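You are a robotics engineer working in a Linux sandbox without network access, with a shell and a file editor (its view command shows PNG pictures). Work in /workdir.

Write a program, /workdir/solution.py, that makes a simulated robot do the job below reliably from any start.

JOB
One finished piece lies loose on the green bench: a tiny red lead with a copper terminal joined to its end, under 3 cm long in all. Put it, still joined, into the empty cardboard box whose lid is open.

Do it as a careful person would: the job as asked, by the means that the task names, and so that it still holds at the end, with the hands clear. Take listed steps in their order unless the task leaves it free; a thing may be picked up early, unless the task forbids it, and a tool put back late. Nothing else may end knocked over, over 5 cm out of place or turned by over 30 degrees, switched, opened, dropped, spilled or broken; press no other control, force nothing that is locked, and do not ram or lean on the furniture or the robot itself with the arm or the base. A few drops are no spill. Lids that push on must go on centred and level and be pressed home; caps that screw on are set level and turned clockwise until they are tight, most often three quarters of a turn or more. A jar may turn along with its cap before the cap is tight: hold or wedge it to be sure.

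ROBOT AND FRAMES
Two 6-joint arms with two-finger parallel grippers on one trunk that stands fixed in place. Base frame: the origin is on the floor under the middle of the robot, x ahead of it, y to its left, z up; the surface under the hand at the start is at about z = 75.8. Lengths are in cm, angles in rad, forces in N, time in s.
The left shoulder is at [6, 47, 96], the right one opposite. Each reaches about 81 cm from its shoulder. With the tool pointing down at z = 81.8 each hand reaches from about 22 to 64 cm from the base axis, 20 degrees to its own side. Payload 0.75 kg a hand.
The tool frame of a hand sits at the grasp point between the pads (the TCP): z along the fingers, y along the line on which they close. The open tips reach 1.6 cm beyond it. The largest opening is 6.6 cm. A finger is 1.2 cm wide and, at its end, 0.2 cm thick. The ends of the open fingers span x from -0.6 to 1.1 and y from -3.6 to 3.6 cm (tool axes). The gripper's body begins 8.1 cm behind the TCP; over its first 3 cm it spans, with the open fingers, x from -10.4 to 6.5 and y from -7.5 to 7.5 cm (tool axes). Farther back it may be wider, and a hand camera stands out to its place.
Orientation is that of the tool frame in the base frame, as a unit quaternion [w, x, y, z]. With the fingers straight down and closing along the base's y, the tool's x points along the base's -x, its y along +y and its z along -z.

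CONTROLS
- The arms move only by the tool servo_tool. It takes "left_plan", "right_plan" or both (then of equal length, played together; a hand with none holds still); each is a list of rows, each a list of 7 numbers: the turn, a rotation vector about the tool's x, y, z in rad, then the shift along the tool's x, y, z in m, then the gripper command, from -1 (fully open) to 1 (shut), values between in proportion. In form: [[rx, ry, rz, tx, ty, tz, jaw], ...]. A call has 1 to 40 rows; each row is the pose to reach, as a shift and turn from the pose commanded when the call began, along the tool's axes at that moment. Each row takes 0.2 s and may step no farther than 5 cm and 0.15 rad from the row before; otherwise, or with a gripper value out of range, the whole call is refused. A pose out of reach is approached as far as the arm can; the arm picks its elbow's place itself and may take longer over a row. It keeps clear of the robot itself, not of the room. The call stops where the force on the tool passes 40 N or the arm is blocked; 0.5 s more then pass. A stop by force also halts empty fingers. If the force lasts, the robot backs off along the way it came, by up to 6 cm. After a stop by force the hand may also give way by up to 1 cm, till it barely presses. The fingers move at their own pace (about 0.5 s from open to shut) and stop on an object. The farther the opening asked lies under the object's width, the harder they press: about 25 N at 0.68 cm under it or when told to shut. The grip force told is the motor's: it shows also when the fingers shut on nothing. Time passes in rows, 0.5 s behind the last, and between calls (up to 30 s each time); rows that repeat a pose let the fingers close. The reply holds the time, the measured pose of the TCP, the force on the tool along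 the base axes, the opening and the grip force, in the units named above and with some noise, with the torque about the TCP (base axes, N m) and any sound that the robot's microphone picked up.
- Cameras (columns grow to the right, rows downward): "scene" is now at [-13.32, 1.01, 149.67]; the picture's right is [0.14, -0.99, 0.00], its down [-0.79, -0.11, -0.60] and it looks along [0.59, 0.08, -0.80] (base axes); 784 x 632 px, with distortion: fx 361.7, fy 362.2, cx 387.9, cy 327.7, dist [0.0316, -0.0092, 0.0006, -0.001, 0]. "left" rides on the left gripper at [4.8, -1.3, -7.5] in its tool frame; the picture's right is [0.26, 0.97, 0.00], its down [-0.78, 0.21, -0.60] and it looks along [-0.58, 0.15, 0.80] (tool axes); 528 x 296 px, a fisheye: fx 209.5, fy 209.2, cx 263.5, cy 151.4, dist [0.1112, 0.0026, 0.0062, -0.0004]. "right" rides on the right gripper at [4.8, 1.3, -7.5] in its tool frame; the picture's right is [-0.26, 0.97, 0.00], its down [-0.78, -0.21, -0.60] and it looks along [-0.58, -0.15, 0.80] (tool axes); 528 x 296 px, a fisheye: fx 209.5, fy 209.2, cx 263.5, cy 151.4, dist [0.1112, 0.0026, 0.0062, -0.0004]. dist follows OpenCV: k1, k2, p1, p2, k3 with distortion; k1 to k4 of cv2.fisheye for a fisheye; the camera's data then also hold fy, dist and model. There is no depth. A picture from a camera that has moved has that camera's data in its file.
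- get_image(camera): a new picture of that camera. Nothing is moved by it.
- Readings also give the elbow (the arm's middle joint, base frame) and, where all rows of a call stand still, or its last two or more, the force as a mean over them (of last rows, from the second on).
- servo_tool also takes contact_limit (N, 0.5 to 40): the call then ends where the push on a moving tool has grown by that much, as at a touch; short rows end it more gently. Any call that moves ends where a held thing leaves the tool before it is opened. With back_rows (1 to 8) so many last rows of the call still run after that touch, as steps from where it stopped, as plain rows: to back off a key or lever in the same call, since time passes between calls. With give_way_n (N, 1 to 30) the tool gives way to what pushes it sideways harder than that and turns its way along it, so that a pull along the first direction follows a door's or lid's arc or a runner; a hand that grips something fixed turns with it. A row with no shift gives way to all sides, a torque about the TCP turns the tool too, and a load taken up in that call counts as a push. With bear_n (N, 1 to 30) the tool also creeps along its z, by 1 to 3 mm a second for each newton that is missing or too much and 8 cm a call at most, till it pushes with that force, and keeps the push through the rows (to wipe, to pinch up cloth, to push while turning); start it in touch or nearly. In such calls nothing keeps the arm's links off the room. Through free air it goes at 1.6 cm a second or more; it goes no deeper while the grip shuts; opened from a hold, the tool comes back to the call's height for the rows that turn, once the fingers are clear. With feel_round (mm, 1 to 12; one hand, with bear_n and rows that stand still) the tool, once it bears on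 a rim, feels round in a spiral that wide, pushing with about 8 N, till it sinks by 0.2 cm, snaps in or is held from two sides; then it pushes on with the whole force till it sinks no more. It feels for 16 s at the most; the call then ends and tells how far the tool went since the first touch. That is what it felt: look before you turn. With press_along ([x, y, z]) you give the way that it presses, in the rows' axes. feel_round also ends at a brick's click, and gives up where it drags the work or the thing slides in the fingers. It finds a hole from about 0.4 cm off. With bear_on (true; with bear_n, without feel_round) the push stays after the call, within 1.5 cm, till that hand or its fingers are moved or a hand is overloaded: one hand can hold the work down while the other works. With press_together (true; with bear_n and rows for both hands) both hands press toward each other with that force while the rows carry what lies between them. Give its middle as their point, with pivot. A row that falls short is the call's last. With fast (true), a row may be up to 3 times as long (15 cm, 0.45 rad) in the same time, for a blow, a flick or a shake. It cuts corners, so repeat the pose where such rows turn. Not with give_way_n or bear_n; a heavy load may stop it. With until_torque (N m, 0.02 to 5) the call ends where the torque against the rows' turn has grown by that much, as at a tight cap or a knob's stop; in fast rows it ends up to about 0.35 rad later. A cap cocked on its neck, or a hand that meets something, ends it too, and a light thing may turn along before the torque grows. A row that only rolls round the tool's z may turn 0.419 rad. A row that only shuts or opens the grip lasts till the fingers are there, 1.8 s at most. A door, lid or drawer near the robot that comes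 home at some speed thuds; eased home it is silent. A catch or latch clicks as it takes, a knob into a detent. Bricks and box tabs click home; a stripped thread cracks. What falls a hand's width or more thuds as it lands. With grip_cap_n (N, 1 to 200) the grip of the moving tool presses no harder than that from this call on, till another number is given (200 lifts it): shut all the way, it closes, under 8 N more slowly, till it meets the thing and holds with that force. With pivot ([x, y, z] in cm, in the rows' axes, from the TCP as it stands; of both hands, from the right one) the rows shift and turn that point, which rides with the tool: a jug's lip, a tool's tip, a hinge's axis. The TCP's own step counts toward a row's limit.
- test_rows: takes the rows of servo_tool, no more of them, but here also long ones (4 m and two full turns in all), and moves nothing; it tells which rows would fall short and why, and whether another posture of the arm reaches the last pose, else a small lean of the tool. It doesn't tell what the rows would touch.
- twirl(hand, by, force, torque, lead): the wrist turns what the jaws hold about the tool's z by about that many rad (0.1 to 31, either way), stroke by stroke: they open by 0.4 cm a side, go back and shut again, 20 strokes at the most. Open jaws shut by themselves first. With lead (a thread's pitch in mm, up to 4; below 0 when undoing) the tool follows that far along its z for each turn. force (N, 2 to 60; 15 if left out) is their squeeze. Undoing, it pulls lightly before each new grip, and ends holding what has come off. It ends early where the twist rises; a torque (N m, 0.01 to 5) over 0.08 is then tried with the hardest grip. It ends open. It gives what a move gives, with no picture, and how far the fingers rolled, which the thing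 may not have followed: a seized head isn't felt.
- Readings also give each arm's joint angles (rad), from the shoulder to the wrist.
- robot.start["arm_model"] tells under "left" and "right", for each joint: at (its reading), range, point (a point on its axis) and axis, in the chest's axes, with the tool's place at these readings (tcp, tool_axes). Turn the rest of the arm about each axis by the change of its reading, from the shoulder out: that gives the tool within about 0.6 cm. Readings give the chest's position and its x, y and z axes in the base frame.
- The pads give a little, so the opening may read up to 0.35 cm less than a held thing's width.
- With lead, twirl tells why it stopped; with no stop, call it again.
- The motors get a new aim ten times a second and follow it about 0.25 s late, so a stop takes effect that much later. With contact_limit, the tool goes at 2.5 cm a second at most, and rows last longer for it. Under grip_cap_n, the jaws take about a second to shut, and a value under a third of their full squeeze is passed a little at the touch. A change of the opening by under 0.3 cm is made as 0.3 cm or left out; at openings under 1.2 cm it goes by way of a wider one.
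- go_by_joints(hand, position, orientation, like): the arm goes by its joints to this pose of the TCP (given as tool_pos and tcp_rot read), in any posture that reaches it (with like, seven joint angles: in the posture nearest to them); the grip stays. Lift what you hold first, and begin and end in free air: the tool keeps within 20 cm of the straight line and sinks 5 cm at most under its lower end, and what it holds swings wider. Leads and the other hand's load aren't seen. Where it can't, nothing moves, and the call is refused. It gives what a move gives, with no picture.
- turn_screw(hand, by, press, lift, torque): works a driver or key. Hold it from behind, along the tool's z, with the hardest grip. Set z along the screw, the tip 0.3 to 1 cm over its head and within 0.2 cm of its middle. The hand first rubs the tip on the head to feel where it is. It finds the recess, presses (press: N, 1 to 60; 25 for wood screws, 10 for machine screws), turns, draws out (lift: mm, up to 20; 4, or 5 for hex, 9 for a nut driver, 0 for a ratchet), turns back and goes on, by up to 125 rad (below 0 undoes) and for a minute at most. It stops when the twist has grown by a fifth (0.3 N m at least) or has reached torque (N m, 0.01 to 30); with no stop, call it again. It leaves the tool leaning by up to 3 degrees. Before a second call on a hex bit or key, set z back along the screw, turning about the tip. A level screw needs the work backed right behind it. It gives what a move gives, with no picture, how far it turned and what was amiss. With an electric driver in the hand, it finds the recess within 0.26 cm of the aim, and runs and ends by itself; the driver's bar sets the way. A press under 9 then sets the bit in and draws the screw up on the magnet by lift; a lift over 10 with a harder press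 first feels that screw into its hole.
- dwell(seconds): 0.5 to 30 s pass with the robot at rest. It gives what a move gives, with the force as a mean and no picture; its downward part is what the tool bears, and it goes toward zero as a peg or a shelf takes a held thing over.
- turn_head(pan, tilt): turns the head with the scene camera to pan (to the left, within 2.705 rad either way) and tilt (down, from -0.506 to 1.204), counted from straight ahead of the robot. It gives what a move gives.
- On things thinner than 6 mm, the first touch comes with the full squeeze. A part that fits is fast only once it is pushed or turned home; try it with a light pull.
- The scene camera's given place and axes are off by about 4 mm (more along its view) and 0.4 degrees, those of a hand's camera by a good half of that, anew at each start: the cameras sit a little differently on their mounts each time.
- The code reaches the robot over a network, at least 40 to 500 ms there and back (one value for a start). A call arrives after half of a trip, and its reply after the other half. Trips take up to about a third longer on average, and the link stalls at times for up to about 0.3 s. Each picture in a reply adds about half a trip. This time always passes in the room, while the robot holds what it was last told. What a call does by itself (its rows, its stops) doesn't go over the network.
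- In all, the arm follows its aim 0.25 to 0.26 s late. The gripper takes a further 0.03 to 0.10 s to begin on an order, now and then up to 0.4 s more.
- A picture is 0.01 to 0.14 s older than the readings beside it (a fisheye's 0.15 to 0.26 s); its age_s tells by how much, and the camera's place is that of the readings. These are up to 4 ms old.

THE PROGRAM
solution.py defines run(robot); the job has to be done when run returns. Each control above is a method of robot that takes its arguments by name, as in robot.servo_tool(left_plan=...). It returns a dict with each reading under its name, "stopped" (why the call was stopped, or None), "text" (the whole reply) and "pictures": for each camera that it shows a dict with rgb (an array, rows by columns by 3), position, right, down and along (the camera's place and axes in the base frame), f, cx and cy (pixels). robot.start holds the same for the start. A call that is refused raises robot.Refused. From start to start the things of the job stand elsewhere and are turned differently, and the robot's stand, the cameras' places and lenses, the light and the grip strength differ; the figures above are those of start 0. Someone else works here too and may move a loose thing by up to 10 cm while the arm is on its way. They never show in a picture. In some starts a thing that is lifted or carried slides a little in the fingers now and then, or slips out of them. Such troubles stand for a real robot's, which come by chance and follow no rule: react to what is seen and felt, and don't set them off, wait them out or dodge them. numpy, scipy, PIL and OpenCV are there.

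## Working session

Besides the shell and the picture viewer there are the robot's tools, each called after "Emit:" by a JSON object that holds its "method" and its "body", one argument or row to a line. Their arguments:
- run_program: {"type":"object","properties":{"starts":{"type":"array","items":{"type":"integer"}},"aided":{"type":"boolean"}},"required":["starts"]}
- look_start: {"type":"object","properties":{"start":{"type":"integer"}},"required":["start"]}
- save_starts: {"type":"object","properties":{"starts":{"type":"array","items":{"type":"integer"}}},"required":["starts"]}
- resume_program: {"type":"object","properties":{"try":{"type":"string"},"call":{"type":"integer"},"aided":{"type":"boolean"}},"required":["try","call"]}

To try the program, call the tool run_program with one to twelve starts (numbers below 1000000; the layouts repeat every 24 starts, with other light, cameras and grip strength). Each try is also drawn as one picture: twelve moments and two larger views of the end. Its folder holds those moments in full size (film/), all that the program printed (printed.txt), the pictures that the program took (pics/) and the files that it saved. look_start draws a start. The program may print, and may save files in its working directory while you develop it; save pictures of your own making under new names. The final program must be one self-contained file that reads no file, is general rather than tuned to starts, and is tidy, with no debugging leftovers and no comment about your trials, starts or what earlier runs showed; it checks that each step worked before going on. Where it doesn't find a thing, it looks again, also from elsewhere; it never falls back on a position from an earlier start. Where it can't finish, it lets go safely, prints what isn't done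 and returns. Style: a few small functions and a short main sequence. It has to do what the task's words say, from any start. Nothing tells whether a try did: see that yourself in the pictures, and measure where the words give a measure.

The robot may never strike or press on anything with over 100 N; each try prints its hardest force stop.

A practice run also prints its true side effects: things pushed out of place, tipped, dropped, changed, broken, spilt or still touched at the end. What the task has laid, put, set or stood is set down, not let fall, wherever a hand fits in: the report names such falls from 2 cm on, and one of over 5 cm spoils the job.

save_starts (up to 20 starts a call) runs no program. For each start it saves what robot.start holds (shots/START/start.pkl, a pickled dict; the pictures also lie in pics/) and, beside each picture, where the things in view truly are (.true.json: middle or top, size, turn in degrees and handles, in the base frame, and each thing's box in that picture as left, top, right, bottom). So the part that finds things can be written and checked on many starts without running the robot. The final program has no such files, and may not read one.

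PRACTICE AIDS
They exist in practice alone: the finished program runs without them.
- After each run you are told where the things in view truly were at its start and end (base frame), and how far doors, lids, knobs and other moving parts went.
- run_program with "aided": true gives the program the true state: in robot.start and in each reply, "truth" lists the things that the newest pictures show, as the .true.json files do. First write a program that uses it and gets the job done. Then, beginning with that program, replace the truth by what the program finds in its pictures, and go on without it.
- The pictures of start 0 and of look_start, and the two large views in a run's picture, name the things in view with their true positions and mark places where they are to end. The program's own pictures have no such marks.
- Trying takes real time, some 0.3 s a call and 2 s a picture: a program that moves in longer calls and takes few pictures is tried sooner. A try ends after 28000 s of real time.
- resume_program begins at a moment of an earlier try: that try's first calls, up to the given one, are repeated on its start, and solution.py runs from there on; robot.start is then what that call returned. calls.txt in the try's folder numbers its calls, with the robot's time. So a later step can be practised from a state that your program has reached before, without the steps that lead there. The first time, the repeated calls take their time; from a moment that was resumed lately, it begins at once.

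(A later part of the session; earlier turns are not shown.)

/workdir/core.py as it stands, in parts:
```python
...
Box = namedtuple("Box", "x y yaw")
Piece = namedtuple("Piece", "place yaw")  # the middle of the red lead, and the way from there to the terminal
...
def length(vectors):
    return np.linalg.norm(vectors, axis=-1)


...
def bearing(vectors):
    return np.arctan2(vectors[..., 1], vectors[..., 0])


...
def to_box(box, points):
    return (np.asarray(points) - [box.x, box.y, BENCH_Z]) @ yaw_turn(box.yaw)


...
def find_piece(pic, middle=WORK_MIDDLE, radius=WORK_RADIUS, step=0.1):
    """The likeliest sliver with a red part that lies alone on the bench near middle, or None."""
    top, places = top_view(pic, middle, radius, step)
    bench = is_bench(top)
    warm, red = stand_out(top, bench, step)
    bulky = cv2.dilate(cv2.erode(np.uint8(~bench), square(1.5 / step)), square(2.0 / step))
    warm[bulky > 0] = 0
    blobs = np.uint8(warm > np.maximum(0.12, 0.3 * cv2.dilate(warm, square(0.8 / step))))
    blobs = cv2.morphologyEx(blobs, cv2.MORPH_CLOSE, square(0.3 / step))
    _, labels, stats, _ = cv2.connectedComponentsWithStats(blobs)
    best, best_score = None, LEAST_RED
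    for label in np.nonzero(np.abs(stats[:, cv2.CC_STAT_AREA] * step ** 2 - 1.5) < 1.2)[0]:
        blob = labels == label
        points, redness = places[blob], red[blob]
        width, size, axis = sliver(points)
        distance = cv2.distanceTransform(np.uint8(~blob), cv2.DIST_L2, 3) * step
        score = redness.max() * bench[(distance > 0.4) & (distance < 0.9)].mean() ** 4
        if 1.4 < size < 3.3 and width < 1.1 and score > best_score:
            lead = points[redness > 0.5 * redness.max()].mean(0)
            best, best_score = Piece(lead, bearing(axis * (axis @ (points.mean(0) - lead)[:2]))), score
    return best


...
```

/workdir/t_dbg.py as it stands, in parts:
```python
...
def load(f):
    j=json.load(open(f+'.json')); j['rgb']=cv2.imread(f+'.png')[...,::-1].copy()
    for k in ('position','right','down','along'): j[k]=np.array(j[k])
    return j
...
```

View /workdir/v/a.png

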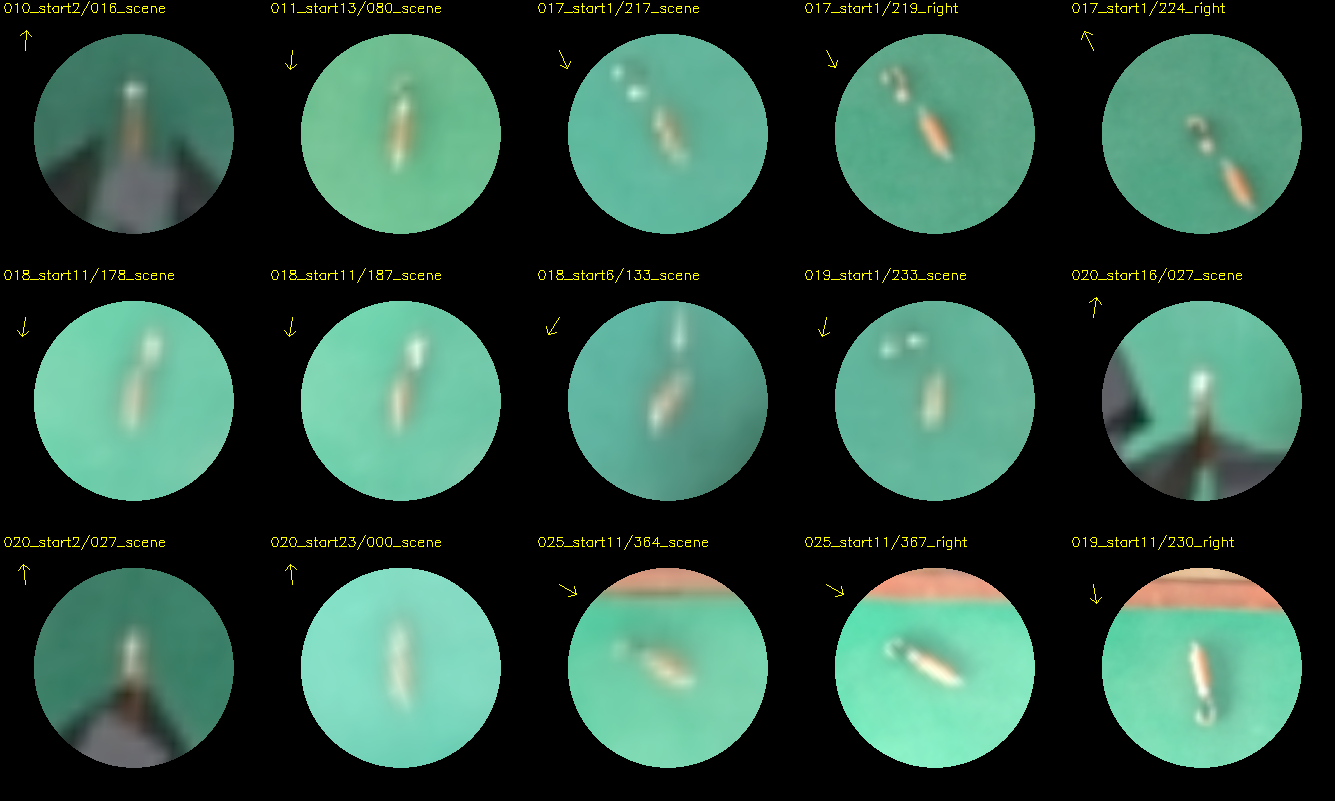

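```bash
cd /workdir && python - <<'E'
s=open('core.py').read()
s=s.replace("""            best, best_score = Piece(lead, bearing(axis * (axis @ (points.mean(0) - lead)[:2]))), score
""","""            ends = [warm[length(places[..., :2] - lead[:2] - 1.4 * way) < 0.4].clip(0).sum() for way in (axis, -axis)]
            best, best_score = Piece(lead, bearing(axis if ends[0] > ends[1] else -axis)), score
""")
open('core.py','w').write(s)
E
python t4.py | tail -32; python - <<'E'
import pickle,core,numpy as np
print([round(np.degrees(core.find_piece(pickle.load(open(f'/workdir/shots/{s}/start.pkl','rb'))['pictures']['scene']).yaw)) for s in range(40)])
E
```

```text
550
0 [-0.77 -0.06  0.01  0.27  0.45  0.81]
1 [-0.21  0.09  0.27  0.39  0.56  0.88]
2 [-0.8  -0.02  0.1   0.33  0.53  0.88]
3 [-0.4   0.06  0.27  0.51  0.66  0.94]
runs/010_start12/pics/016_scene.png 150 [0.11 0.12 0.11 0.02 0.14 0.11 0.13 0.01]
runs/010_start2/pics/016_scene.png 150 [0.23 0.27 0.23 0.27 0.3  0.28 0.3  0.28]
runs/018_start6/pics/133_scene.png 150 [0.03 0.03 0.01 0.01 0.03 0.03 0.01 0.01]
runs/018_start6/pics/139_scene.png 150 [0.03 0.03 0.01 0.01 0.03 0.03 0.01 0.01]
runs/018_start6/pics/145_scene.png 150 [0.03 0.03 0.01 0.01 0.03 0.02 0.01 0.01]
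runs/019_start1/pics/235_scene.png 151 [0.02 0.04 0.   0.   0.02 0.04 0.   0.  ]
runs/019_start1/pics/237_scene.png 149 [0.02 0.05 0.   0.   0.02 0.05 0.   0.  ]
runs/019_start11/pics/218_right.png 102 [0.06 0.05 0.05 0.02 0.07 0.04 0.07 0.  ]
runs/019_start11/pics/228_right.png 103 [0.07 0.06 0.06 0.03 0.08 0.05 0.08 0.01]
runs/019_start11/pics/230_right.png 97 [0.08 0.09 0.07 0.06 0.09 0.06 0.08 0.03]
runs/019_start11/pics/240_right.png 97 [0.08 0.08 0.08 0.05 0.1  0.05 0.1  0.02]
runs/020_start16/pics/027_scene.png 150 [0.02 0.18 0.01 0.   0.02 0.2  0.   0.  ]
runs/020_start18/pics/026_scene.png 150 [0.07 0.23 0.06 0.   0.06 0.24 0.06 0.  ]
runs/020_start2/pics/027_scene.png 150 [0.06 0.09 0.04 0.06 0.05 0.09 0.03 0.08]
runs/020_start23/pics/000_scene.png 148 [0.04 0.03 0.03 0.03 0.04 0.03 0.04 0.03]
runs/020_start6/pics/027_scene.png 150 [0.17 0.15 0.17 0.   0.18 0.15 0.18 0.  ]
runs/020_start8/pics/029_scene.png 150 [0.11 0.12 0.11 0.   0.13 0.12 0.13 0.  ]
runs/020_start9/pics/011_scene.png 150 [0.13 0.13 0.13 0.01 0.16 0.14 0.16 0.  ]
shots/23/pics/000_scene.png 148 [0.04 0.03 0.03 0.03 0.04 0.03 0.04 0.03]
[-178, -178, -177, -180, 179, 178, 138, 179, 179, -179, 178, 179, -179, 177, -178, -179, 179, -178, -180, -177, 137, -178, -179, -176, 180, 179, -178, -179, -179, 179, 137, 179, 178, -178, -180, -180, 180, 180, 178, -180]
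```

```bash
cd /workdir && tail -5 runs/025_start11/printed.txt runs/025_start25/printed.txt | cut -c1-300; grep -h "set_fingers\|bear" runs/02[1-4]_start20/trace.txt | head -30 | cut -c1-220; cat runs/020_start20/trace.txt | cut -c1-250 | head -60
```

```text
      truth [('box', [54.2, 3.3, 79.2], -36.0)]
#1 move(left, [ 23.    40.89 106.     0.     0.     0.  ]) -> True off [ 0.23 -0.38  0.21 -0.2  -0.6  -0.3 ] F [8.4, -3.7, 5.1] d 36.7 gap 1.98/0.0 t 2.2
#2 move(right, [ 23.   -40.89 106.     0.     0.     0.  ]) -> True off [ 0.02  0.38  0.03 -0.    0.6  -0.3 ] F [8.2, 4.1, 5.2] d 36.4 gap 2.04/0.1 t 4.7
#4 find_box(pic, None) -> Box(54.87,3.65,324.8) 
#4 find_piece(pic) -> Piece(44.63,-1.44,yaw 133) 
#4 survey(, None) -> [Box(54.87,3.65,324.8), Piece(44.63,-1.44,yaw 133)] 
#4 plan_grasp(left, Piece(44.63,-1.44,yaw 133), Box(54.87,3.65,324.8)) -> [[ 44.87  -1.69  76.   -29.6  -13.7  -25.  ], 6.18] 
#4 plan_grasp(right, Piece(44.63,-1.44,yaw 133), Box(54.87,3.65,324.8)) -> [[ 44.87  -1.69  76.   -26.9  -10.6  -25.8 ], 6.29] 
#4 plan_release(left, Box(54.87,3.65,324.8)) -> [[ 58.14   4.3   77.06 -34.9  -12.   -20.6 ], 2.92] 
#4 plan_release(right, Box(54.87,3.65,324.8)) -> [[ 55.08   3.17  77.7   53.9   22.7  -20.4 ], 5.20] 
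#4 choose_arms([left, right], Piece(44.63,-1.44,yaw 133), Box(54.87,3.65,324.8)) -> [left, left] 
#4 plan_grasp(left, Piece(44.63,-1.44,yaw 133), Box(54.87,3.65,324.8)) -> [[ 44.87  -1.69  76.   -29.6  -13.7  -25.  ], 6.18] 
#5 move(left, [ 36.78   2.75  93.   -29.6  -13.7  -25.  ]) -> True off [-0.3   0.87 -0.52  0.5   0.9   0.5 ] F [-7.5, 13.6, -0.4] d 47.0 gap 1.98/0.1 t 12.2
#5 settle(left, [ 44.87  -1.69  76.   -29.6  -13.7  -25.  ], 17.00, 1.00) -> True 
#6 find_piece(pic, [44.63 -1.44 76.2 ], 14) -> Piece(44.78,-1.61,yaw 135) 
#6 find_box(pic, Box(54.87,3.65,324.8)) -> Box(54.61,3.70,323.9) 
#6 still_there(, Piece(44.63,-1.44,yaw 133), Box(54.87,3.65,324.8)) -> True 
#7 find_piece(pic, [44.63 -1.44 76.2 ], 7, 0.04) -> Piece(43.09,-1.18,yaw 142) 
#7 align_to_piece(left, Piece(44.63,-1.44,yaw 133)) -> Piece(44.63,-1.44,yaw 142) err [-0.5 -2.4  0.5] [ 0.48 -0.02  0.09] sd [2.  1.9 2.7] [0.66 0.63 0.39]
#7 plan_grasp(left, Piece(44.63,-1.44,yaw 142), Box(54.87,3.65,324.8)) -> [[ 44.9   -1.66  76.   -23.6   -9.6  -23.8 ], 5.35] 
#8 move(left, [ 40.01   0.32  87.   -23.6   -9.6  -23.8 ]) -> True off [-0.06 -0.47  0.33 -0.9  -0.4  -0.4 ] F [-10.3, 18.3, -1.3] d 51.7 gap 1.98/0.0 t 14.8
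#8 settle(left, [ 44.9   -1.66  76.   -23.6   -9.6  -23.8 ], 11.00, 1.00) -> True 
#9 find_piece(pic, [44.63 -1.44 76.2 ], 14) -> Piece(44.86,-1.60,yaw 137) 
#9 find_box(pic, Box(54.87,3.65,324.8)) -> Box(54.46,3.69,323.8) 
#9 still_there(, Piece(44.63,-1.44,yaw 142), Box(54.87,3.65,324.8)) -> True 
      truth [('terminal', [43.8, -1.4, 76.3], ''), ('box', [54.2, 3.3, 79.2], -36.0), ('lead', [44.7, -2.1, 76.2], '')]
#10 find_piece(pic, [44.63 -1.44 76.2 ], 7, 0.04) -> Piece(44.44,-1.51,yaw 142) 
#10 align_to_piece(left, Piece(44.63,-1.44,yaw 142)) -> Piece(44.63,-1.44,yaw 142) err [-0.4 -2.3  0.2] [0.63 0.05 0.12] sd [2.1 2.  2.6] [0.54 0.46 0.38]
#10 plan_grasp(left, Piece(44.63,-1.44,yaw 142), Box(54.87,3.65,324.8)) -> [[ 44.9   -1.66  76.   -23.6   -9.6  -23.8 ], 5.34] 
#11 move(left, [ 41.56  -0.31  83.5  -23.6   -9.6  -23.8 ]) -> True off [-0.21  0.29 -0.05  0.3   0.5   0.5 ] F [-9.7, 16.1, 1.8] d 52.0 gap 1.98/0.0 t 17.1
#11 settle(left, [ 44.9   -1.66  76.   -23.6   -9.6  -23.8 ], 7.50, 1.00) -> True 
#12 find_piece(pic, [44.63 -1.44 76.2 ], 14) -> None 
#12 find_box(pic, Box(54.87,3.65,324.8)) -> Box(54.52,3.69,323.9) 
#12 still_there(, Piece(44.63,-1.44,yaw 142), Box(54.87,3.65,324.8)) -> True 
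#13 find_piece(pic, [44.63 -1.44 76.2 ], 7, 0.04) -> Piece(44.90,-1.25,yaw 142) 
#13 align_to_piece(left, Piece(44.63,-1.44,yaw 142)) -> Piece(44.63,-1.44,yaw 142) err [ 0.1 -2.8  0.2] [ 0.39 -0.17  0.05] sd [2.  1.9 2.6] [0.46 0.32 0.37]
#14 move(left, [ 43.34  -1.03  79.5  -23.6   -9.6  -23.8 ]) -> True off [ 0.37  0.15 -0.08  0.3   0.1  -0.3 ] F [-12.2, 16.8, 2.7] d 53.3 gap 1.98/0.0 t 19.3
#14 settle(left, [ 44.9   -1.66  76.   -23.6   -9.6  -23.8 ], 3.50, 0.50) -> True 
#15 follow_piece(pic, Piece(44.63,-1.44,yaw 142)) -> Piece(44.99,-1.50,yaw 145) 
#15 align_to_piece(left, Piece(44.63,-1.44,yaw 142)) -> Piece(44.63,-1.44,yaw 145) err [ 0.  -3.7  0.1] [ 0.12 -0.15 -0.06] sd [1.9 1.7 2.6] [0.39 0.18 0.35]
#16 move(left, [ 44.46  -1.48  77.   -23.6   -9.6  -23.8 ]) -> True off [-0.07 -0.19 -0.02 -0.1  -0.5  -0.  ] F [-13.7, 18.4, 3.3] d 54.5 gap 1.98/0.2 t 20.7
#16 settle(left, [ 44.9   -1.66  76.   -23.6   -9.6  -23.8 ], 1.00, 0.25) -> True 
#17 follow_piece(pic, Piece(44.63,-1.44,yaw 142)) -> Piece(44.60,-1.41,yaw 146) 
#17 align_to_piece(left, Piece(44.63,-1.44,yaw 142)) -> Piece(44.63,-1.44,yaw 146) err [ 0.1 -3.7  0.1] [ 0.13 -0.17 -0.05] sd [1.8 1.7 2.6] [0.39 0.12 0.34]
#18 move_bear_n(left, [ 44.46  -1.48  76.98 -23.6   -9.6  -23.8 ]) -> True off [ 0.61 -0.57 -0.89 -0.2  -0.4  -0.1 ] F [-12.9, 16.1, 8.8] d 55.1 gap 1.98/0.0 t 23.8
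#18 touch_bench(left, [ 44.46  -1.48  76.98 -23.6   -9.6  -23.8 ]) -> True err [ 0.1 -3.8  0.1] [ 0.   -0.14  0.07] sd [1.8 1.6 2.6] [0.17 0.1  0.1 ]
#19 follow_piece(pic, Piece(44.63,-1.44,yaw 142)) -> Piece(44.60,-1.48,yaw 146) 
#20 move_bear_n(left, [ 44.87  -1.51  76.22 -23.8  -10.   -23.9 ]) -> True off [ 0.12 -0.5  -0.01 -0.2  -0.4  -0.3 ] F [0.4, -4.2, 10.2] d 54.9 gap 1.98/0.1 t 26.9
#20 touch_bench(left, [ 44.87  -1.51  76.22 -23.8  -10.   -23.9 ]) -> True err [ 0.1 -3.8  0.1] [-0.01 -0.14  0.08] sd [1.8 1.7 2.6] [0.17 0.12 0.07]
#21 follow_piece(pic, Piece(44.60,-1.48,yaw 146)) -> Piece(44.58,-1.45,yaw 146) 
#22 move_bear_n(left, [ 44.82  -1.46  76.22 -23.9  -10.5  -24.2 ]) -> True off [ 0.23 -0.49 -0.    0.3  -0.9  -0.7 ] F [-2.5, -1.9, 8.8] d 54.5 gap 2.04/1.0 t 30.0
#22 touch_bench(left, [ 44.82  -1.46  76.22 -23.9  -10.5  -24.2 ]) -> True err [ 0.1 -3.8  0.1] [-0.01 -0.14  0.09] sd [1.8 1.7 2.6] [0.18 0.14 0.06]
#23 follow_piece(pic, Piece(44.58,-1.45,yaw 146)) -> Piece(44.67,-1.36,yaw 147) 
#24 move_bear_n(left, [ 44.92  -1.36  76.22 -23.7  -11.4  -24.9 ]) -> True off [ 0.14 -0.43 -0.03 -0.2  -0.7  -0.3 ] F [10.8, -20.7, 9.6] d 54.1 gap 2.04/2.2 t 33.1
#24 touch_bench(left, [ 44.92  -1.36  76.22 -23.7  -11.4  -24.9 ]) -> True err [ 0.1 -3.8  0.1] [-0.03 -0.14  0.1 ] sd [1.8 1.7 2.6] [0.19 0.15 0.06]
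#25 follow_piece(pic, Piece(44.67,-1.36,yaw 147)) -> Piece(44.36,-1.03,yaw 143) 
#26 move_bear_n(left, [ 44.44  -0.97  76.21 -23.8  -12.1  -25.2 ]) -> True off [ 0.4  -0.08  0.03  0.2  -0.2  -0.4 ] F [10.9, -18.3, 8.8] d 53.3 gap 2.06/2.6 t 36.2
#26 touch_bench(left, [ 44.44  -0.97  76.21 -23.8  -12.1  -25.2 ]) -> True err [ 0.1 -3.8  0.1] [-0.03 -0.14  0.11] sd [1.9 1.7 2.6] [0.21 0.18 0.06]
#27 follow_piece(pic, Piece(44.36,-1.03,yaw 143)) -> Piece(44.93,-1.26,yaw 144) 
#28 move_bear_n(left, [ 45.39  -1.68  76.25 -23.6  -12.2  -25.6 ]) -> True off [-0.61  0.56 -0.02 -0.3   0.9   0.8 ] F [2.1, -8.6, 9.4] d 53.8 gap 2.04/1.2 t 39.2tail: option used in invalid context -- 5
grep: runs/02[1-4]_start20/trace.txt: No such file or directory
```

```bash
cd /workdir && cat core.py debug_tail.py > solution.py && python -c "import solution"
```

```text
(no output)
```

Emit:
{"method": "run_program", "body": {
  "starts": [3,4,7,10,12,13,14,15,17,19,21,22],
  "aided": true
}}

```text
start 3: the program ran to its end; ended at 67 s after 54 calls; force stops 0; side effects: none; picture: runs/026_start3/film.png
truly, at the start (base frame, cm): joined copper terminal middle [32.0, -5.0, 76.3], turned 0.0 degrees; packing box middle [42.0, 6.4, 79.2], turned -171.0 degrees; packing box lid middle [44.2, -7.7, 86.4], turned to 150.0 degrees (shut 0.0, open 150.0); joined red lead middle [33.1, -4.9, 76.2], turned 0.0 degrees; parts scoop middle [61.0, -15.0, 77.6], turned 0.0 degrees; power bank middle [30.5, 37.0, 77.1], turned -98.0 degrees; parts scale tare button middle [53.4, 5.5, 77.9], slid to -0.0 (shut 0.0, open 0.2); earphone cord middle [41.1, 36.2, 76.1]; earphone jack middle [51.6, 30.0, 76.3], turned -90.0 degrees; used blue glove middle [41.7, 47.0, 81.3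]; parts scale middle [62.0, 11.0, 76.9], turned -90.0 degrees; teal scrap pail middle [41.4, 47.4, 81.3], turned -90.0 degrees; earphone middle [34.3, 46.2, 76.7], turned -85.0 degrees
truly, at the end (base frame, cm): joined copper terminal middle [40.5, 6.0, 76.6], turned 99.0 degrees; packing box middle [42.0, 6.4, 79.2], turned -171.0 degrees; power bank middle [30.5, 37.0, 77.1], turned -98.0 degrees; used blue glove middle [41.7, 47.0, 81.3]; teal scrap pail middle [41.4, 47.4, 81.3], turned -90.0 degrees; earphone middle [34.3, 46.2, 76.7], turned -85.0 degrees; earphone cord middle [41.1, 36.2, 76.1]; phone middle [35.6, 59.8, 76.4], turned -102.0 degrees; tea bottle middle [48.3, 60.7, 85.0], turned -162.0 degrees; earphone jack middle [51.6, 30.0, 76.3], turned -90.0 degrees; packing box lid middle [44.2, -7.7, 86.4], turned to 150.0 degrees (shut 0.0, open 150.0)
truly, parts that move: packing box lid turns from 0 (shut) to 150 (open) degrees: 150 at the start, 150 to 150 on the way, 150 at the end; parts scale tare button slides from 0 (shut) to 2 (open) mm: -0 at the start, -0 to -0 on the way, -0 at the end
#4 survey(, None) -> [Box(42.35,6.82,188.3), Piece(33.28,-4.55,yaw 179)] 
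#35 grip left at -0.30/0.14 skew -177 dip 14 side -2 gap 0.28 F 8
The piece lies in the box.

start 4: the program ran to its end; ended at 58 s after 44 calls; force stops 0; side effects: none; picture: runs/026_start4/film.png
truly, at the start (base frame, cm): packing box middle [29.9, 2.8, 79.2], turned 19.0 degrees; packing box lid middle [25.2, 16.3, 86.4], turned to 150.0 degrees (shut 0.0, open 150.0); parts scoop middle [61.0, -25.0, 77.6], turned 0.0 degrees; power bank middle [30.5, 27.0, 77.1], turned -98.0 degrees; parts scale tare button middle [53.4, -4.5, 77.9], slid to -0.0 (shut 0.0, open 0.2); earphone cord middle [41.1, 26.2, 76.1]; earphone jack middle [51.6, 20.0, 76.3], turned -90.0 degrees; used blue glove middle [41.7, 37.0, 81.3]; teal scrap pail middle [41.4, 37.4, 81.3], turned -90.0 degrees
truly, at the end (base frame, cm): packing box middle [29.9, 2.8, 79.2], turned 19.0 degrees; tea bottle cap middle [48.3, 50.7, 93.3], turned -162.0 degrees; used blue glove middle [41.7, 37.0, 81.3]; teal scrap pail middle [41.4, 37.4, 81.3], turned -90.0 degrees; packing box lid middle [25.2, 16.3, 86.4], turned to 150.0 degrees (shut 0.0, open 150.0); earphone middle [34.3, 36.2, 76.7], turned -85.0 degrees; phone middle [35.6, 49.8, 76.4], turned -102.0 degrees; power bank middle [30.5, 27.0, 77.1], turned -98.0 degrees; tea bottle middle [48.3, 50.7, 85.0], turned -162.0 degrees; earphone cord middle [41.1, 26.2, 76.1]; nipper handle middle [32.9, 68.3, 76.5], turned to -0.0 degrees (shut 0.0, open 13.0); blue wire nippers middle [33.4, 72.0, 76.5], turned -90.0 degrees
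truly, parts that move: packing box lid turns from 0 (shut) to 150 (open) degrees: 150 at the start, 150 to 150 on the way, 150 at the end; parts scale tare button slides from 0 (shut) to 2 (open) mm: -0 at the start, -0 to -0 on the way, -0 at the end; nipper handle turns from 0 (shut) to 13 (open) degrees: -0 at the start, -0 to -0 on the way, -0 at the end
#4 survey(, None) -> [Box(30.00,2.95,19.3), Piece(32.93,-14.73,yaw 179)] 
#25 grip right at -0.17/0.09 skew -177 dip 5 side 0 gap 0.35 F 9
The piece lies in the box.

start 7: the program ran to its end; ended at 58 s after 44 calls; force stops 0; side effects: none; picture: runs/026_start7/film.png
truly, at the start (base frame, cm): joined copper terminal middle [32.0, -10.0, 76.3], turned 0.0 degrees; packing box middle [32.8, 13.1, 79.2], turned -40.0 degrees; packing box lid middle [41.9, 24.1, 86.4], turned to 150.0 degrees (shut 0.0, open 150.0); joined red lead middle [33.1, -9.9, 76.2], turned 0.0 degrees; power bank middle [30.5, 32.0, 77.1], turned -98.0 degrees; earphone cord middle [41.1, 31.2, 76.1]; parts scale tare button middle [53.4, 0.5, 77.9], slid to -0.0 (shut 0.0, open 0.2); used blue glove middle [41.7, 42.0, 81.3]; teal scrap pail middle [41.4, 42.4, 81.3], turned -90.0 degrees; parts scoop middle [61.0, -20.0, 77.6], turned 0.0 degrees; earphone middle [34.3, 41.2, 76.7], turned -85.0 degrees; parts scale middle [62.0, 6.0, 76.9], turned -90.0 degrees
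truly, at the end (base frame, cm): joined copper terminal middle [31.5, 14.0, 76.7], turned -46.0 degrees; packing box middle [32.8, 13.1, 79.2], turned -40.0 degrees; used blue glove middle [41.7, 42.0, 81.3]; tea bottle cap middle [48.3, 55.7, 93.3], turned -162.0 degrees; power bank middle [30.5, 32.0, 77.1], turned -98.0 degrees; teal scrap pail middle [41.4, 42.4, 81.3], turned -90.0 degrees; packing box lid middle [41.9, 24.1, 86.4], turned to 150.0 degrees (shut 0.0, open 150.0); earphone middle [34.3, 41.2, 76.7], turned -85.0 degrees; phone middle [35.6, 54.8, 76.4], turned -102.0 degrees; earphone cord middle [41.1, 31.2, 76.1]; tea bottle middle [48.3, 55.7, 85.0], turned -162.0 degrees; joined red lead middle [32.3, 13.3, 76.6], turned -46.0 degrees; earphone jack middle [51.6, 25.0, 76.3], turned -90.0 degrees
truly, parts that move: packing box lid turns from 0 (shut) to 150 (open) degrees: 150 at the start, 150 to 150 on the way, 150 at the end; parts scale tare button slides from 0 (shut) to 2 (open) mm: -0 at the start, -0 to -0 on the way, -0 at the end
#4 survey(, None) -> [Box(33.43,13.33,320.9), Piece(33.41,-9.69,yaw -179)] 
#25 grip right at -0.31/0.08 skew -178 dip 5 side -0 gap 0.33 F 8
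The piece lies in the box.

start 10: the program ran to its end; ended at 55 s after 47 calls; force stops 0; side effects: none; picture: runs/026_start10/film.png
truly, at the start (base frame, cm): packing box middle [31.6, 5.7, 79.2], turned -82.0 degrees; joined red lead middle [28.1, -9.9, 76.2], turned 0.0 degrees; packing box lid middle [45.7, 7.7, 86.4], turned to 150.0 degrees (shut 0.0, open 150.0); parts scale tare button middle [48.4, 0.5, 77.9], slid to -0.0 (shut 0.0, open 0.2); parts scoop middle [56.0, -20.0, 77.6], turned 0.0 degrees; parts scale middle [57.0, 6.0, 76.9], turned -90.0 degrees; power bank middle [25.5, 32.0, 77.1], turned -98.0 degrees; earphone jack middle [46.6, 25.0, 76.3], turned -90.0 degrees; earphone cord middle [36.1, 31.2, 76.1]
truly, at the end (base frame, cm): packing box middle [31.6, 5.7, 79.2], turned -82.0 degrees; tea bottle cap middle [43.3, 55.7, 93.3], turned -162.0 degrees; used blue glove middle [36.7, 42.0, 81.3]; teal scrap pail middle [36.4, 42.4, 81.3], turned -90.0 degrees; earphone middle [29.3, 41.2, 76.7], turned -85.0 degrees; power bank middle [25.5, 32.0, 77.1], turned -98.0 degrees; tea bottle middle [43.3, 55.7, 85.0], turned -162.0 degrees; phone middle [30.6, 54.8, 76.4], turned -102.0 degrees; earphone cord middle [36.1, 31.2, 76.1]; earphone jack middle [46.6, 25.0, 76.3], turned -90.0 degrees
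truly, parts that move: packing box lid turns from 0 (shut) to 150 (open) degrees: 150 at the start, 150 to 150 on the way, 150 at the end; parts scale tare button slides from 0 (shut) to 2 (open) mm: -0 at the start, -0 to -0 on the way, -0 at the end
#4 survey(, None) -> [Box(31.90,5.50,278.0), Piece(28.12,-10.20,yaw -177)] 
#26 grip right at -0.42/-0.18 skew -179 dip 5 side 0 gap 0.33 F 8
The piece lies in the box.

start 12: the program ran to its end; ended at 60 s after 55 calls; force stops 0; side effects: none; picture: runs/026_start12/film.png
truly, at the start (base frame, cm): packing box middle [32.3, -4.8, 79.2], turned 102.0 degrees; packing box lid middle [18.3, -7.7, 86.4], turned to 150.0 degrees (shut 0.0, open 150.0); parts scale tare button middle [53.4, -4.5, 77.9], slid to -0.0 (shut 0.0, open 0.2); power bank middle [30.5, 27.0, 77.1], turned -98.0 degrees; earphone cord middle [41.1, 26.2, 76.1]; earphone jack middle [51.6, 20.0, 76.3], turned -90.0 degrees; parts scale middle [62.0, 1.0, 76.9], turned -90.0 degrees; parts scoop middle [61.0, -25.0, 77.6], turned 0.0 degrees
truly, at the end (base frame, cm): packing box middle [32.3, -4.8, 79.2], turned 102.0 degrees; tea bottle cap middle [48.3, 50.7, 93.3], turned -162.0 degrees; used blue glove middle [41.7, 37.0, 81.3]; teal scrap pail middle [41.4, 37.4, 81.3], turned -90.0 degrees; earphone middle [34.3, 36.2, 76.7], turned -85.0 degrees; power bank middle [30.5, 27.0, 77.1], turned -98.0 degrees; phone middle [35.6, 49.8, 76.4], turned -102.0 degrees; tea bottle middle [48.3, 50.7, 85.0], turned -162.0 degrees; earphone cord middle [41.1, 26.2, 76.1]; packing box lid middle [18.3, -7.7, 86.4], turned to 150.0 degrees (shut 0.0, open 150.0); nipper handle middle [32.9, 68.3, 76.5], turned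 to -0.0 degrees (shut 0.0, open 13.0)
truly, parts that move: packing box lid turns from 0 (shut) to 150 (open) degrees: 150 at the start, 150 to 150 on the way, 150 at the end; parts scale tare button slides from 0 (shut) to 2 (open) mm: -0 at the start, -0 to -0 on the way, -0 at the end; nipper handle turns from 0 (shut) to 13 (open) degrees: -0 at the start, -0 to -0 on the way, -0 at the end
#4 survey(, None) -> [Box(31.88,-4.99,101.6), Piece(32.18,-15.09,yaw -179)] 
#36 grip right at -0.46/0.32 skew -170 dip 5 side 2 gap 0.32 F 8
The piece lies in the box.

start 13: the program ran to its end; ended at 66 s after 45 calls; force stops 0; side effects: none; picture: runs/026_start13/film.png
truly, at the start (base frame, cm): joined copper terminal middle [32.0, -15.0, 76.3], turned 0.0 degrees; packing box middle [36.6, -2.8, 79.2], turned 94.0 degrees; packing box lid middle [22.3, -3.7, 86.4], turned to 150.0 degrees (shut 0.0, open 150.0); parts scale tare button middle [53.4, -4.5, 77.9], slid to -0.0 (shut 0.0, open 0.2); power bank middle [30.5, 27.0, 77.1], turned -98.0 degrees; earphone jack middle [51.6, 20.0, 76.3], turned -90.0 degrees; joined red lead middle [33.1, -14.9, 76.2], turned 0.0 degrees; earphone cord middle [41.1, 26.2, 76.1]; parts scale middle [62.0, 1.0, 76.9], turned -90.0 degrees; parts scoop middle [61.0, -25.0, 77.6], turned 0.0 degrees; used blue glove middle [41.7, 37.0, 81.3]; teal scrap pail middle [41.4, 37.4, 81.3], turned -90.0 degrees; earphone middle [34.3, 36.2, 76.7], turned -85.0 degrees
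truly, at the end (base frame, cm): joined copper terminal middle [37.4, -0.6, 76.7], turned -100.0 degrees; packing box middle [36.6, -2.8, 79.2], turned 94.0 degrees; tea bottle cap middle [48.3, 50.7, 93.3], turned -162.0 degrees; used blue glove middle [41.7, 37.0, 81.3]; teal scrap pail middle [41.4, 37.4, 81.3], turned -90.0 degrees; earphone middle [34.3, 36.2, 76.7], turned -85.0 degrees; power bank middle [30.5, 27.0, 77.1], turned -98.0 degrees; phone middle [35.6, 49.8, 76.4], turned -102.0 degrees; tea bottle middle [48.3, 50.7, 85.0], turned -162.0 degrees; earphone cord middle [41.1, 26.2, 76.1]; nipper handle middle [32.9, 68.3, 76.5], turned to -0.0 degrees (shut 0.0, open 13.0); packing box lid middle [22.3, -3.7, 86.4], turned to 150.0 degrees (shut 0.0, open 150.0); blue wire nippers middle [33.4, 72.0, 76.5], turned -90.0 degrees
truly, parts that move: packing box lid turns from 0 (shut) to 150 (open) degrees: 150 at the start, 150 to 150 on the way, 150 at the end; parts scale tare button slides from 0 (shut) to 2 (open) mm: -0 at the start, -0 to -0 on the way, -0 at the end; nipper handle turns from 0 (shut) to 13 (open) degrees: -0 at the start, -0 to -0 on the way, -0 at the end
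#4 survey(, None) -> [Box(36.48,-3.19,93.9), Piece(32.75,-15.43,yaw -179)] 
#26 grip right at -0.25/-0.13 skew 178 dip 5 side 1 gap 0.34 F 8
The piece lies in the box.

start 14: the program ran to its end; ended at 85 s after 57 calls; force stops 0; side effects: none; picture: runs/026_start14/film.png
truly, at the start (base frame, cm): packing box middle [46.7, 12.2, 79.2], turned -13.0 degrees; packing box lid middle [49.9, 26.1, 86.4], turned to 150.0 degrees (shut 0.0, open 150.0); power bank middle [35.5, 37.0, 77.1], turned -98.0 degrees; earphone cord middle [46.1, 36.2, 76.1]; parts scale tare button middle [58.4, 5.5, 77.9], slid to -0.0 (shut 0.0, open 0.2); parts scoop middle [66.0, -15.0, 77.6], turned 0.0 degrees; used blue glove middle [46.7, 47.0, 81.3]; teal scrap pail middle [46.4, 47.4, 81.3], turned -90.0 degrees; earphone middle [39.3, 46.2, 76.7], turned -85.0 degrees
truly, at the end (base frame, cm): joined copper terminal middle [45.0, 12.6, 76.7], turned 67.0 degrees; packing box middle [46.7, 12.2, 79.2], turned -13.0 degrees; power bank middle [35.5, 37.0, 77.1], turned -98.0 degrees; earphone middle [39.3, 46.2, 76.7], turned -85.0 degrees; used blue glove middle [46.7, 47.0, 81.3]; teal scrap pail middle [46.4, 47.4, 81.3], turned -90.0 degrees; packing box lid middle [49.9, 26.1, 86.4], turned to 150.0 degrees (shut 0.0, open 150.0); tea bottle cap middle [53.3, 60.7, 93.3], turned -162.0 degrees; earphone cord middle [46.1, 36.2, 76.1]; phone middle [40.6, 59.8, 76.4], turned -102.0 degrees; tea bottle middle [53.3, 60.7, 85.0], turned -162.0 degrees
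truly, parts that move: packing box lid turns from 0 (shut) to 150 (open) degrees: 150 at the start, 150 to 150 on the way, 150 at the end; parts scale tare button slides from 0 (shut) to 2 (open) mm: -0 at the start, -0 to -0 on the way, -0 at the end
#4 survey(, None) -> [Box(47.13,12.88,347.4), Piece(38.19,-4.41,yaw -179)] 
#37 grip left at -0.36/0.01 skew 180 dip 9 side -3 gap 0.32 F 8
The piece lies in the box.

start 15: the program ran to its end; ended at 71 s after 58 calls; force stops 0; side effects: none; picture: runs/026_start15/film.png
truly, at the start (base frame, cm): joined copper terminal middle [32.0, -10.0, 76.3], turned 0.0 degrees; packing box middle [39.2, 2.5, 79.2], turned -133.0 degrees; packing box lid middle [49.6, -7.3, 86.4], turned to 150.0 degrees (shut 0.0, open 150.0); joined red lead middle [33.1, -9.9, 76.2], turned 0.0 degrees; parts scoop middle [61.0, -20.0, 77.6], turned 0.0 degrees; parts scale tare button middle [53.4, 0.5, 77.9], slid to -0.0 (shut 0.0, open 0.2); power bank middle [30.5, 32.0, 77.1], turned -98.0 degrees; earphone cord middle [41.1, 31.2, 76.1]; parts scale middle [62.0, 6.0, 76.9], turned -90.0 degrees; earphone jack middle [51.6, 25.0, 76.3], turned -90.0 degrees; used blue glove middle [41.7, 42.0, 81.3]; teal scrap pail middle [41.4, 42.4, 81.3], turned -90.0 degrees
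truly, at the end (base frame, cm): packing box middle [33.9, -1.5, 79.2], turned -110.0 degrees; used blue glove middle [41.7, 42.0, 81.3]; tea bottle cap middle [48.3, 55.7, 93.3], turned -162.0 degrees; teal scrap pail middle [41.4, 42.4, 81.3], turned -90.0 degrees; power bank middle [30.5, 32.0, 77.1], turned -98.0 degrees; earphone middle [34.3, 41.2, 76.7], turned -85.0 degrees; phone middle [35.6, 54.8, 76.4], turned -102.0 degrees; tea bottle middle [48.3, 55.7, 85.0], turned -162.0 degrees; earphone cord middle [41.1, 31.2, 76.1]; earphone jack middle [51.6, 25.0, 76.3], turned -90.0 degrees
truly, parts that move: packing box lid turns from 0 (shut) to 150 (open) degrees: 150 at the start, 150 to 150 on the way, 150 at the end; parts scale tare button slides from 0 (shut) to 2 (open) mm: -0 at the start, -0 to -0 on the way, -0 at the end
#4 survey(, None) -> [Box(39.33,2.37,227.2), Piece(32.75,-10.14,yaw 180)] 
#12 still_there(, Piece(32.75,-10.14,yaw -178), Box(39.33,2.37,227.2)) -> False 
#12 pick(right, Piece(32.75,-10.14,yaw 180), Box(39.33,2.37,227.2)) -> False 
#17 survey(, Box(39.33,2.37,227.2)) -> [Box(33.90,-1.55,249.8), Piece(32.79,-10.11,yaw 180)] 
#39 grip right at -0.15/-0.03 skew -178 dip 16 side 6 gap 0.27 F 8
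The piece lies in the box.

start 17: the program ran to its end; ended at 72 s after 46 calls; force stops 0; side effects: none; picture: runs/026_start17/film.png
truly, at the start (base frame, cm): packing box middle [36.6, 3.2, 79.2], turned -1.0 degrees; packing box lid middle [36.9, 17.5, 86.4], turned to 150.0 degrees (shut 0.0, open 150.0); parts scale tare button middle [58.4, -4.5, 77.9], slid to -0.0 (shut 0.0, open 0.2); parts scoop middle [66.0, -25.0, 77.6], turned 0.0 degrees; power bank middle [35.5, 27.0, 77.1], turned -98.0 degrees; earphone cord middle [46.1, 26.2, 76.1]; parts scale middle [67.0, 1.0, 76.9], turned -90.0 degrees
truly, at the end (base frame, cm): packing box middle [36.6, 3.2, 79.2], turned -1.0 degrees; packing box lid middle [36.9, 17.5, 86.4], turned to 150.0 degrees (shut 0.0, open 150.0); tea bottle cap middle [53.3, 50.7, 93.3], turned -162.0 degrees; earphone middle [39.3, 36.2, 76.7], turned -85.0 degrees; used blue glove middle [46.7, 37.0, 81.3]; power bank middle [35.5, 27.0, 77.1], turned -98.0 degrees; teal scrap pail middle [46.4, 37.4, 81.3], turned -90.0 degrees; phone middle [40.6, 49.8, 76.4], turned -102.0 degrees; tea bottle middle [53.3, 50.7, 85.0], turned -162.0 degrees; earphone cord middle [46.1, 26.2, 76.1]; nipper handle middle [37.9, 68.3, 76.5], turned to -0.0 degrees (shut 0.0, open 13.0)
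truly, parts that move: packing box lid turns from 0 (shut) to 150 (open) degrees: 150 at the start, 150 to 150 on the way, 150 at the end; parts scale tare button slides from 0 (shut) to 2 (open) mm: -0 at the start, -0 to -0 on the way, -0 at the end; nipper handle turns from 0 (shut) to 13 (open) degrees: -0 at the start, -0 to -0 on the way, -0 at the end
#4 survey(, None) -> [Box(36.69,3.19,-0.7), Piece(38.01,-14.97,yaw 178)] 
#26 grip right at -0.24/-0.03 skew -178 dip 5 side -0 gap 0.36 F 8
The piece lies in the box.

start 19: the program ran to its end; ended at 55 s after 47 calls; force stops 0; side effects: none; picture: runs/026_start19/film.png
truly, at the start (base frame, cm): packing box middle [45.9, 9.8, 79.2], turned -133.0 degrees; packing box lid middle [56.4, 0.1, 86.4], turned to 150.0 degrees (shut 0.0, open 150.0); power bank middle [35.5, 37.0, 77.1], turned -98.0 degrees; earphone cord middle [46.1, 36.2, 76.1]
truly, at the end (base frame, cm): joined copper terminal middle [43.2, 9.9, 76.7], turned 38.0 degrees; packing box middle [45.9, 9.8, 79.2], turned -133.0 degrees; power bank middle [35.5, 37.0, 77.1], turned -98.0 degrees; earphone middle [39.3, 46.2, 76.7], turned -85.0 degrees; used blue glove middle [46.7, 47.0, 81.3]; teal scrap pail middle [46.4, 47.4, 81.3], turned -90.0 degrees; tea bottle cap middle [53.3, 60.7, 93.3], turned -162.0 degrees; earphone cord middle [46.1, 36.2, 76.1]; phone middle [40.6, 59.8, 76.4], turned -102.0 degrees; tea bottle middle [53.3, 60.7, 85.0], turned -162.0 degrees
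truly, parts that move: packing box lid turns from 0 (shut) to 150 (open) degrees: 150 at the start, 150 to 150 on the way, 150 at the end
#4 survey(, None) -> [Box(45.77,10.33,226.6), Piece(37.65,-4.49,yaw -179)] 
#27 grip left at -0.32/0.15 skew 178 dip 9 side -4 gap 0.33 F 8
The piece lies in the box.

start 21: the program ran to its end; ended at 61 s after 45 calls; force stops 0; side effects: none; picture: runs/026_start21/film.png
truly, at the start (base frame, cm): packing box middle [31.9, 1.1, 79.2], turned 80.0 degrees; packing box lid middle [17.8, 3.5, 86.4], turned to 150.0 degrees (shut 0.0, open 150.0); parts scale tare button middle [48.4, -4.5, 77.9], slid to -0.0 (shut 0.0, open 0.2); power bank middle [25.5, 27.0, 77.1], turned -98.0 degrees; earphone jack middle [46.6, 20.0, 76.3], turned -90.0 degrees; earphone cord middle [36.1, 26.2, 76.1]; parts scale middle [57.0, 1.0, 76.9], turned -90.0 degrees; parts scoop middle [56.0, -25.0, 77.6], turned 0.0 degrees; used blue glove middle [36.7, 37.0, 81.3]
truly, at the end (base frame, cm): packing box middle [31.9, 1.1, 79.2], turned 80.0 degrees; tea bottle cap middle [43.3, 50.7, 93.3], turned -162.0 degrees; used blue glove middle [36.7, 37.0, 81.3]; teal scrap pail middle [36.4, 37.4, 81.3], turned -90.0 degrees; earphone middle [29.3, 36.2, 76.7], turned -85.0 degrees; tea bottle middle [43.3, 50.7, 85.0], turned -162.0 degrees; phone middle [30.6, 49.8, 76.4], turned -102.0 degrees; power bank middle [25.5, 27.0, 77.1], turned -98.0 degrees; earphone cord middle [36.1, 26.2, 76.1]; nipper handle middle [27.9, 68.3, 76.5], turned to -0.0 degrees (shut 0.0, open 13.0); packing box lid middle [17.8, 3.5, 86.4], turned to 150.0 degrees (shut 0.0, open 150.0); earphone jack middle [46.6, 20.0, 76.3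], turned -90.0 degrees; blue wire nippers middle [28.4, 72.0, 76.5], turned -90.0 degrees
truly, parts that move: packing box lid turns from 0 (shut) to 150 (open) degrees: 150 at the start, 150 to 150 on the way, 150 at the end; parts scale tare button slides from 0 (shut) to 2 (open) mm: -0 at the start, -0 to -0 on the way, -0 at the end; nipper handle turns from 0 (shut) to 13 (open) degrees: -0 at the start, -0 to -0 on the way, -0 at the end
#4 survey(, None) -> [Box(31.58,0.88,80.4), Piece(27.90,-15.36,yaw 178)] 
#26 grip right at -0.30/-0.20 skew -179 dip 5 side 1 gap 0.35 F 11
The piece lies in the box.

start 22: the program ran to its end; ended at 55 s after 45 calls; force stops 0; side effects: none; picture: runs/026_start22/film.png
truly, at the start (base frame, cm): packing box middle [35.5, 3.6, 79.2], turned 4.0 degrees; packing box lid middle [34.4, 17.8, 86.4], turned to 150.0 degrees (shut 0.0, open 150.0); power bank middle [35.5, 32.0, 77.1], turned -98.0 degrees; parts scale tare button middle [58.4, 0.5, 77.9], slid to -0.0 (shut 0.0, open 0.2); earphone cord middle [46.1, 31.2, 76.1]; used blue glove middle [46.7, 42.0, 81.3]; parts scale middle [67.0, 6.0, 76.9], turned -90.0 degrees; earphone middle [39.3, 41.2, 76.7], turned -85.0 degrees; teal scrap pail middle [46.4, 42.4, 81.3], turned -90.0 degrees
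truly, at the end (base frame, cm): packing box middle [35.5, 3.6, 79.2], turned 4.0 degrees; packing box lid middle [34.4, 17.8, 86.4], turned to 150.0 degrees (shut 0.0, open 150.0); power bank middle [35.5, 32.0, 77.1], turned -98.0 degrees; earphone middle [39.3, 41.2, 76.7], turned -85.0 degrees; used blue glove middle [46.7, 42.0, 81.3]; teal scrap pail middle [46.4, 42.4, 81.3], turned -90.0 degrees; tea bottle cap middle [53.3, 55.7, 93.3], turned -162.0 degrees; phone middle [40.6, 54.8, 76.4], turned -102.0 degrees; earphone cord middle [46.1, 31.2, 76.1]; tea bottle middle [53.3, 55.7, 85.0], turned -162.0 degrees
truly, parts that move: packing box lid turns from 0 (shut) to 150 (open) degrees: 150 at the start, 150 to 150 on the way, 150 at the end; parts scale tare button slides from 0 (shut) to 2 (open) mm: -0 at the start, -0 to -0 on the way, -0 at the end
#4 survey(, None) -> [Box(36.12,3.75,4.7), Piece(38.62,-9.76,yaw -179)] 
#26 grip right at -0.24/-0.15 skew -176 dip 5 side 1 gap 0.34 F 8
The piece lies in the box.
```

```bash
cd /workdir && cat > chk.py <<'E'
import sys,glob,re,ast,numpy as np,core
for d in sorted(glob.glob(f'runs/{sys.argv[1]}_*'),key=lambda s:int(s.split('start')[1])):
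    L=open(d+'/trace.txt').read().split('\n'); last={}; rel=None; out=[]
    for i,l in enumerate(L):
        if l.strip().startswith('truth'):
            t={x[0]:x for x in ast.literal_eval(l.strip()[6:])}
            last.update({k:(v,i) for k,v in t.items()})
            if 'terminal' in t and 'lead' in t: both=(t,i)
        if 'set_fingers' in l and ', 1.30)' in l: rel=(l,dict(last))
        if 'SOUND' in l or 'STOP' in l: out.append(l.strip()[:90])
    b=last['box'][0]; box=core.Box(b[1][0],b[1][1],np.radians(b[2]))
    t,i=both
    T,Ld=np.array(t['terminal'][1]),np.array(t['lead'][1])
    m=re.search(r'at \[(.*?)\] gap (\S+)',rel[0]); 
    dips=[l for l in L if 'plan_release' in l][-1].split('->')[1]
    ins=[l.split('->')[1].strip() for l in L if 'shows_piece_inside' in l]
    print(d[5:],'term',core.to_box(box,T).round(1),'dist %.2f'%np.linalg.norm(T-Ld),'(line %d/%d)'%(i,len(L)),'rel z',m.group(1).split()[2],'gap',m.group(2),'touch',sum('touch_bench' in l for l in L),'cost',dips.split(',')[-1],ins,out)
E
python chk.py 026; grep -A12 "let_go\|set_fingers(right, 1.30" runs/026_start12/trace.txt | cut -c1-200 | tail -22
```

```text
026_start3 term [1.5 0.2 0.6] dist 1.04 (line 101/114) rel z 76.74 gap 1.28/0.0 touch 2 cost  0.18]  ['True'] []
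026_start4 term [-1.7 -1.3  0.7] dist 1.05 (line 85/98) rel z 76.65 gap 1.34/0.1 touch 1 cost  0.32]  ['True'] []
026_start7 term [-1.6 -0.1  0.7] dist 1.07 (line 86/98) rel z 76.88 gap 1.33/0.0 touch 1 cost  1.53]  ['True'] []
026_start10 term [ 1.8 -1.8  0.6] dist 1.10 (line 89/102) rel z 76.88 gap 1.33/0.1 touch 1 cost  0.46]  ['True'] []
026_start12 term [0.4 1.1 0.7] dist 1.10 (line 102/115) rel z 76.76 gap 1.31/0.0 touch 2 cost  0.53]  ['True'] []
026_start13 term [ 2.1 -1.   0.7] dist 1.01 (line 86/99) rel z 76.72 gap 1.32/0.3 touch 1 cost  0.29]  ['True'] []
026_start14 term [-1.7  0.   0.7] dist 1.05 (line 106/119) rel z 76.57 gap 1.33/0.1 touch 2 cost  0.17]  ['True'] []
026_start15 term [1.4 0.7 0.7] dist 1.14 (line 127/140) rel z 76.55 gap 1.27/0.1 touch 1 cost  0.21]  ['True'] []
026_start17 term [-1.8 -1.8  0.7] dist 1.11 (line 89/102) rel z 76.67 gap 1.37/0.0 touch 1 cost  0.39]  ['True'] []
026_start19 term [ 1.8 -2.   0.7] dist 1.14 (line 89/102) rel z 76.9 gap 1.33/0.1 touch 1 cost  0.22]  ['True'] []
026_start21 term [-2.2  0.7  0.7] dist 1.14 (line 86/99) rel z 76.9 gap 1.33/0.1 touch 1 cost  0.28]  ['True'] []
026_start22 term [-2.  -1.1  0.7] dist 1.12 (line 87/100) rel z 76.88 gap 1.34/0.1 touch 1 cost  0.41]  ['True'] []
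      truth [('terminal', [31.9, -15.3, 76.3], ''), ('box', [32.3, -4.8, 79.2], 102.0), ('lead', [33.0, -15.3, 76.2], '')]
#34 set_fingers(right, 0.46) -> None at [ 32.89 -15.38  76.08  10.8    3.3   -5.  ] gap 0.47/0.2
      truth [('terminal', [31.9, -15.2, 76.3], ''), ('box', [32.3, -4.8, 79.2], 102.0), ('lead', [33.0, -15.2, 76.2], '')]
#35 set_fingers(right, 0) -> None at [ 32.89 -15.36  76.08  10.9    3.2   -5.1 ] gap 0.32/8.4
#36 set_fingers(right, 0) -> None at [ 32.9  -15.35  76.08  10.9    3.2   -5.1 ] gap 0.32/8.4
      truth [('terminal', [31.8, -15.2, 76.3], ''), ('box', [32.3, -4.8, 79.2], 102.0), ('lead', [32.9, -15.2, 76.2], '')]
#37 move(right, [ 33.38 -14.74  77.75  10.9    5.    -6.5 ]) -> True off [-0.53 -0.6  -1.66  0.3  -1.7   1.6 ] F [-0.5, -0.9, -10.5] d 40.1 gap 0.32/8.7 t 36.8
      truth [('terminal', [30.1, -16.3, 93.2], ''), ('box', [32.3, -4.8, 79.2], 102.0), ('lead', [31.2, -16.3, 93.1], '')]
#38 move(right, [ 31.38 -16.29  93.    10.9    3.2   -5.1 ]) -> True off [-0.08 -0.19  0.05 -0.1   0.1  -0.1 ] F [1.3, 0.2, -9.6] d 42.4 gap 0.32/8.0 t 40.4
#38 pick(right, Piece(32.18,-15.09,yaw -179), Box(31.88,-4.99,101.6)) -> True 
--
#49 set_fingers(right, 1.30) -> None at [32.5  -4.78 76.76 11.7   0.5   2.6 ] gap 1.31/0.0
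#49 let_go(right, [32.48 -4.7  76.85 11.5   0.3   2.7 ]) -> True 
#49 put_in_box(right, Box(31.77,-4.98,101.8)) -> True 
#50 move(right, [32.88 -4.16 78.77 11.7   2.4   1.4 ]) -> True off [-0.39 -0.65 -2.01  0.   -2.1   1.2 ] F [6.9, 11.7, -5.8] d 50.3 gap 1.31/0.0 t 51.6
#51 move(right, [32.87 -4.85 85.   11.7   0.5   2.6 ]) -> True off [-0.2  -0.29 -0.3   0.   -0.2   0.1 ] F [-1.2, -0.6, -7.3] d 51.2 gap 1.31/0.1 t 53.8
#52 shows_piece_inside(pic, Box(31.77,-4.98,101.8)) -> True 
#52 deliver(right, Box(31.88,-4.99,101.6)) -> True 
#53 move(right, [32.9  -4.79 86.69 11.7   2.2   1.5 ]) -> True off [ 0.12  0.04 -0.06  0.2  -0.1   0.3 ] F [-1.1, 0.0, -8.1] d 51.3 gap 2.01/0.1 t 55.3
#54 move(right, [33.07 -5.17 93.   11.7   0.2   2.7 ]) -> True off [-0.18 -0.03  0.08 -0.    0.2  -0.1 ] F [-1.1, -0.3, -7.6] d 53.4 gap 2.01/0.1 t 57.1
      truth [('terminal', [31.1, -4.6, 76.7], ''), ('box', [32.3, -4.8, 79.2], 102.0)]
#55 move(right, [ 23.   -40.89 106.     0.     0.     0.  ]) -> True off [ 0.18 -0.06  0.29  0.1   2.1  -1.2 ] F [8.9, 3.3, 5.3] d 35.7 gap 2.01/0.1 t 59.7
```

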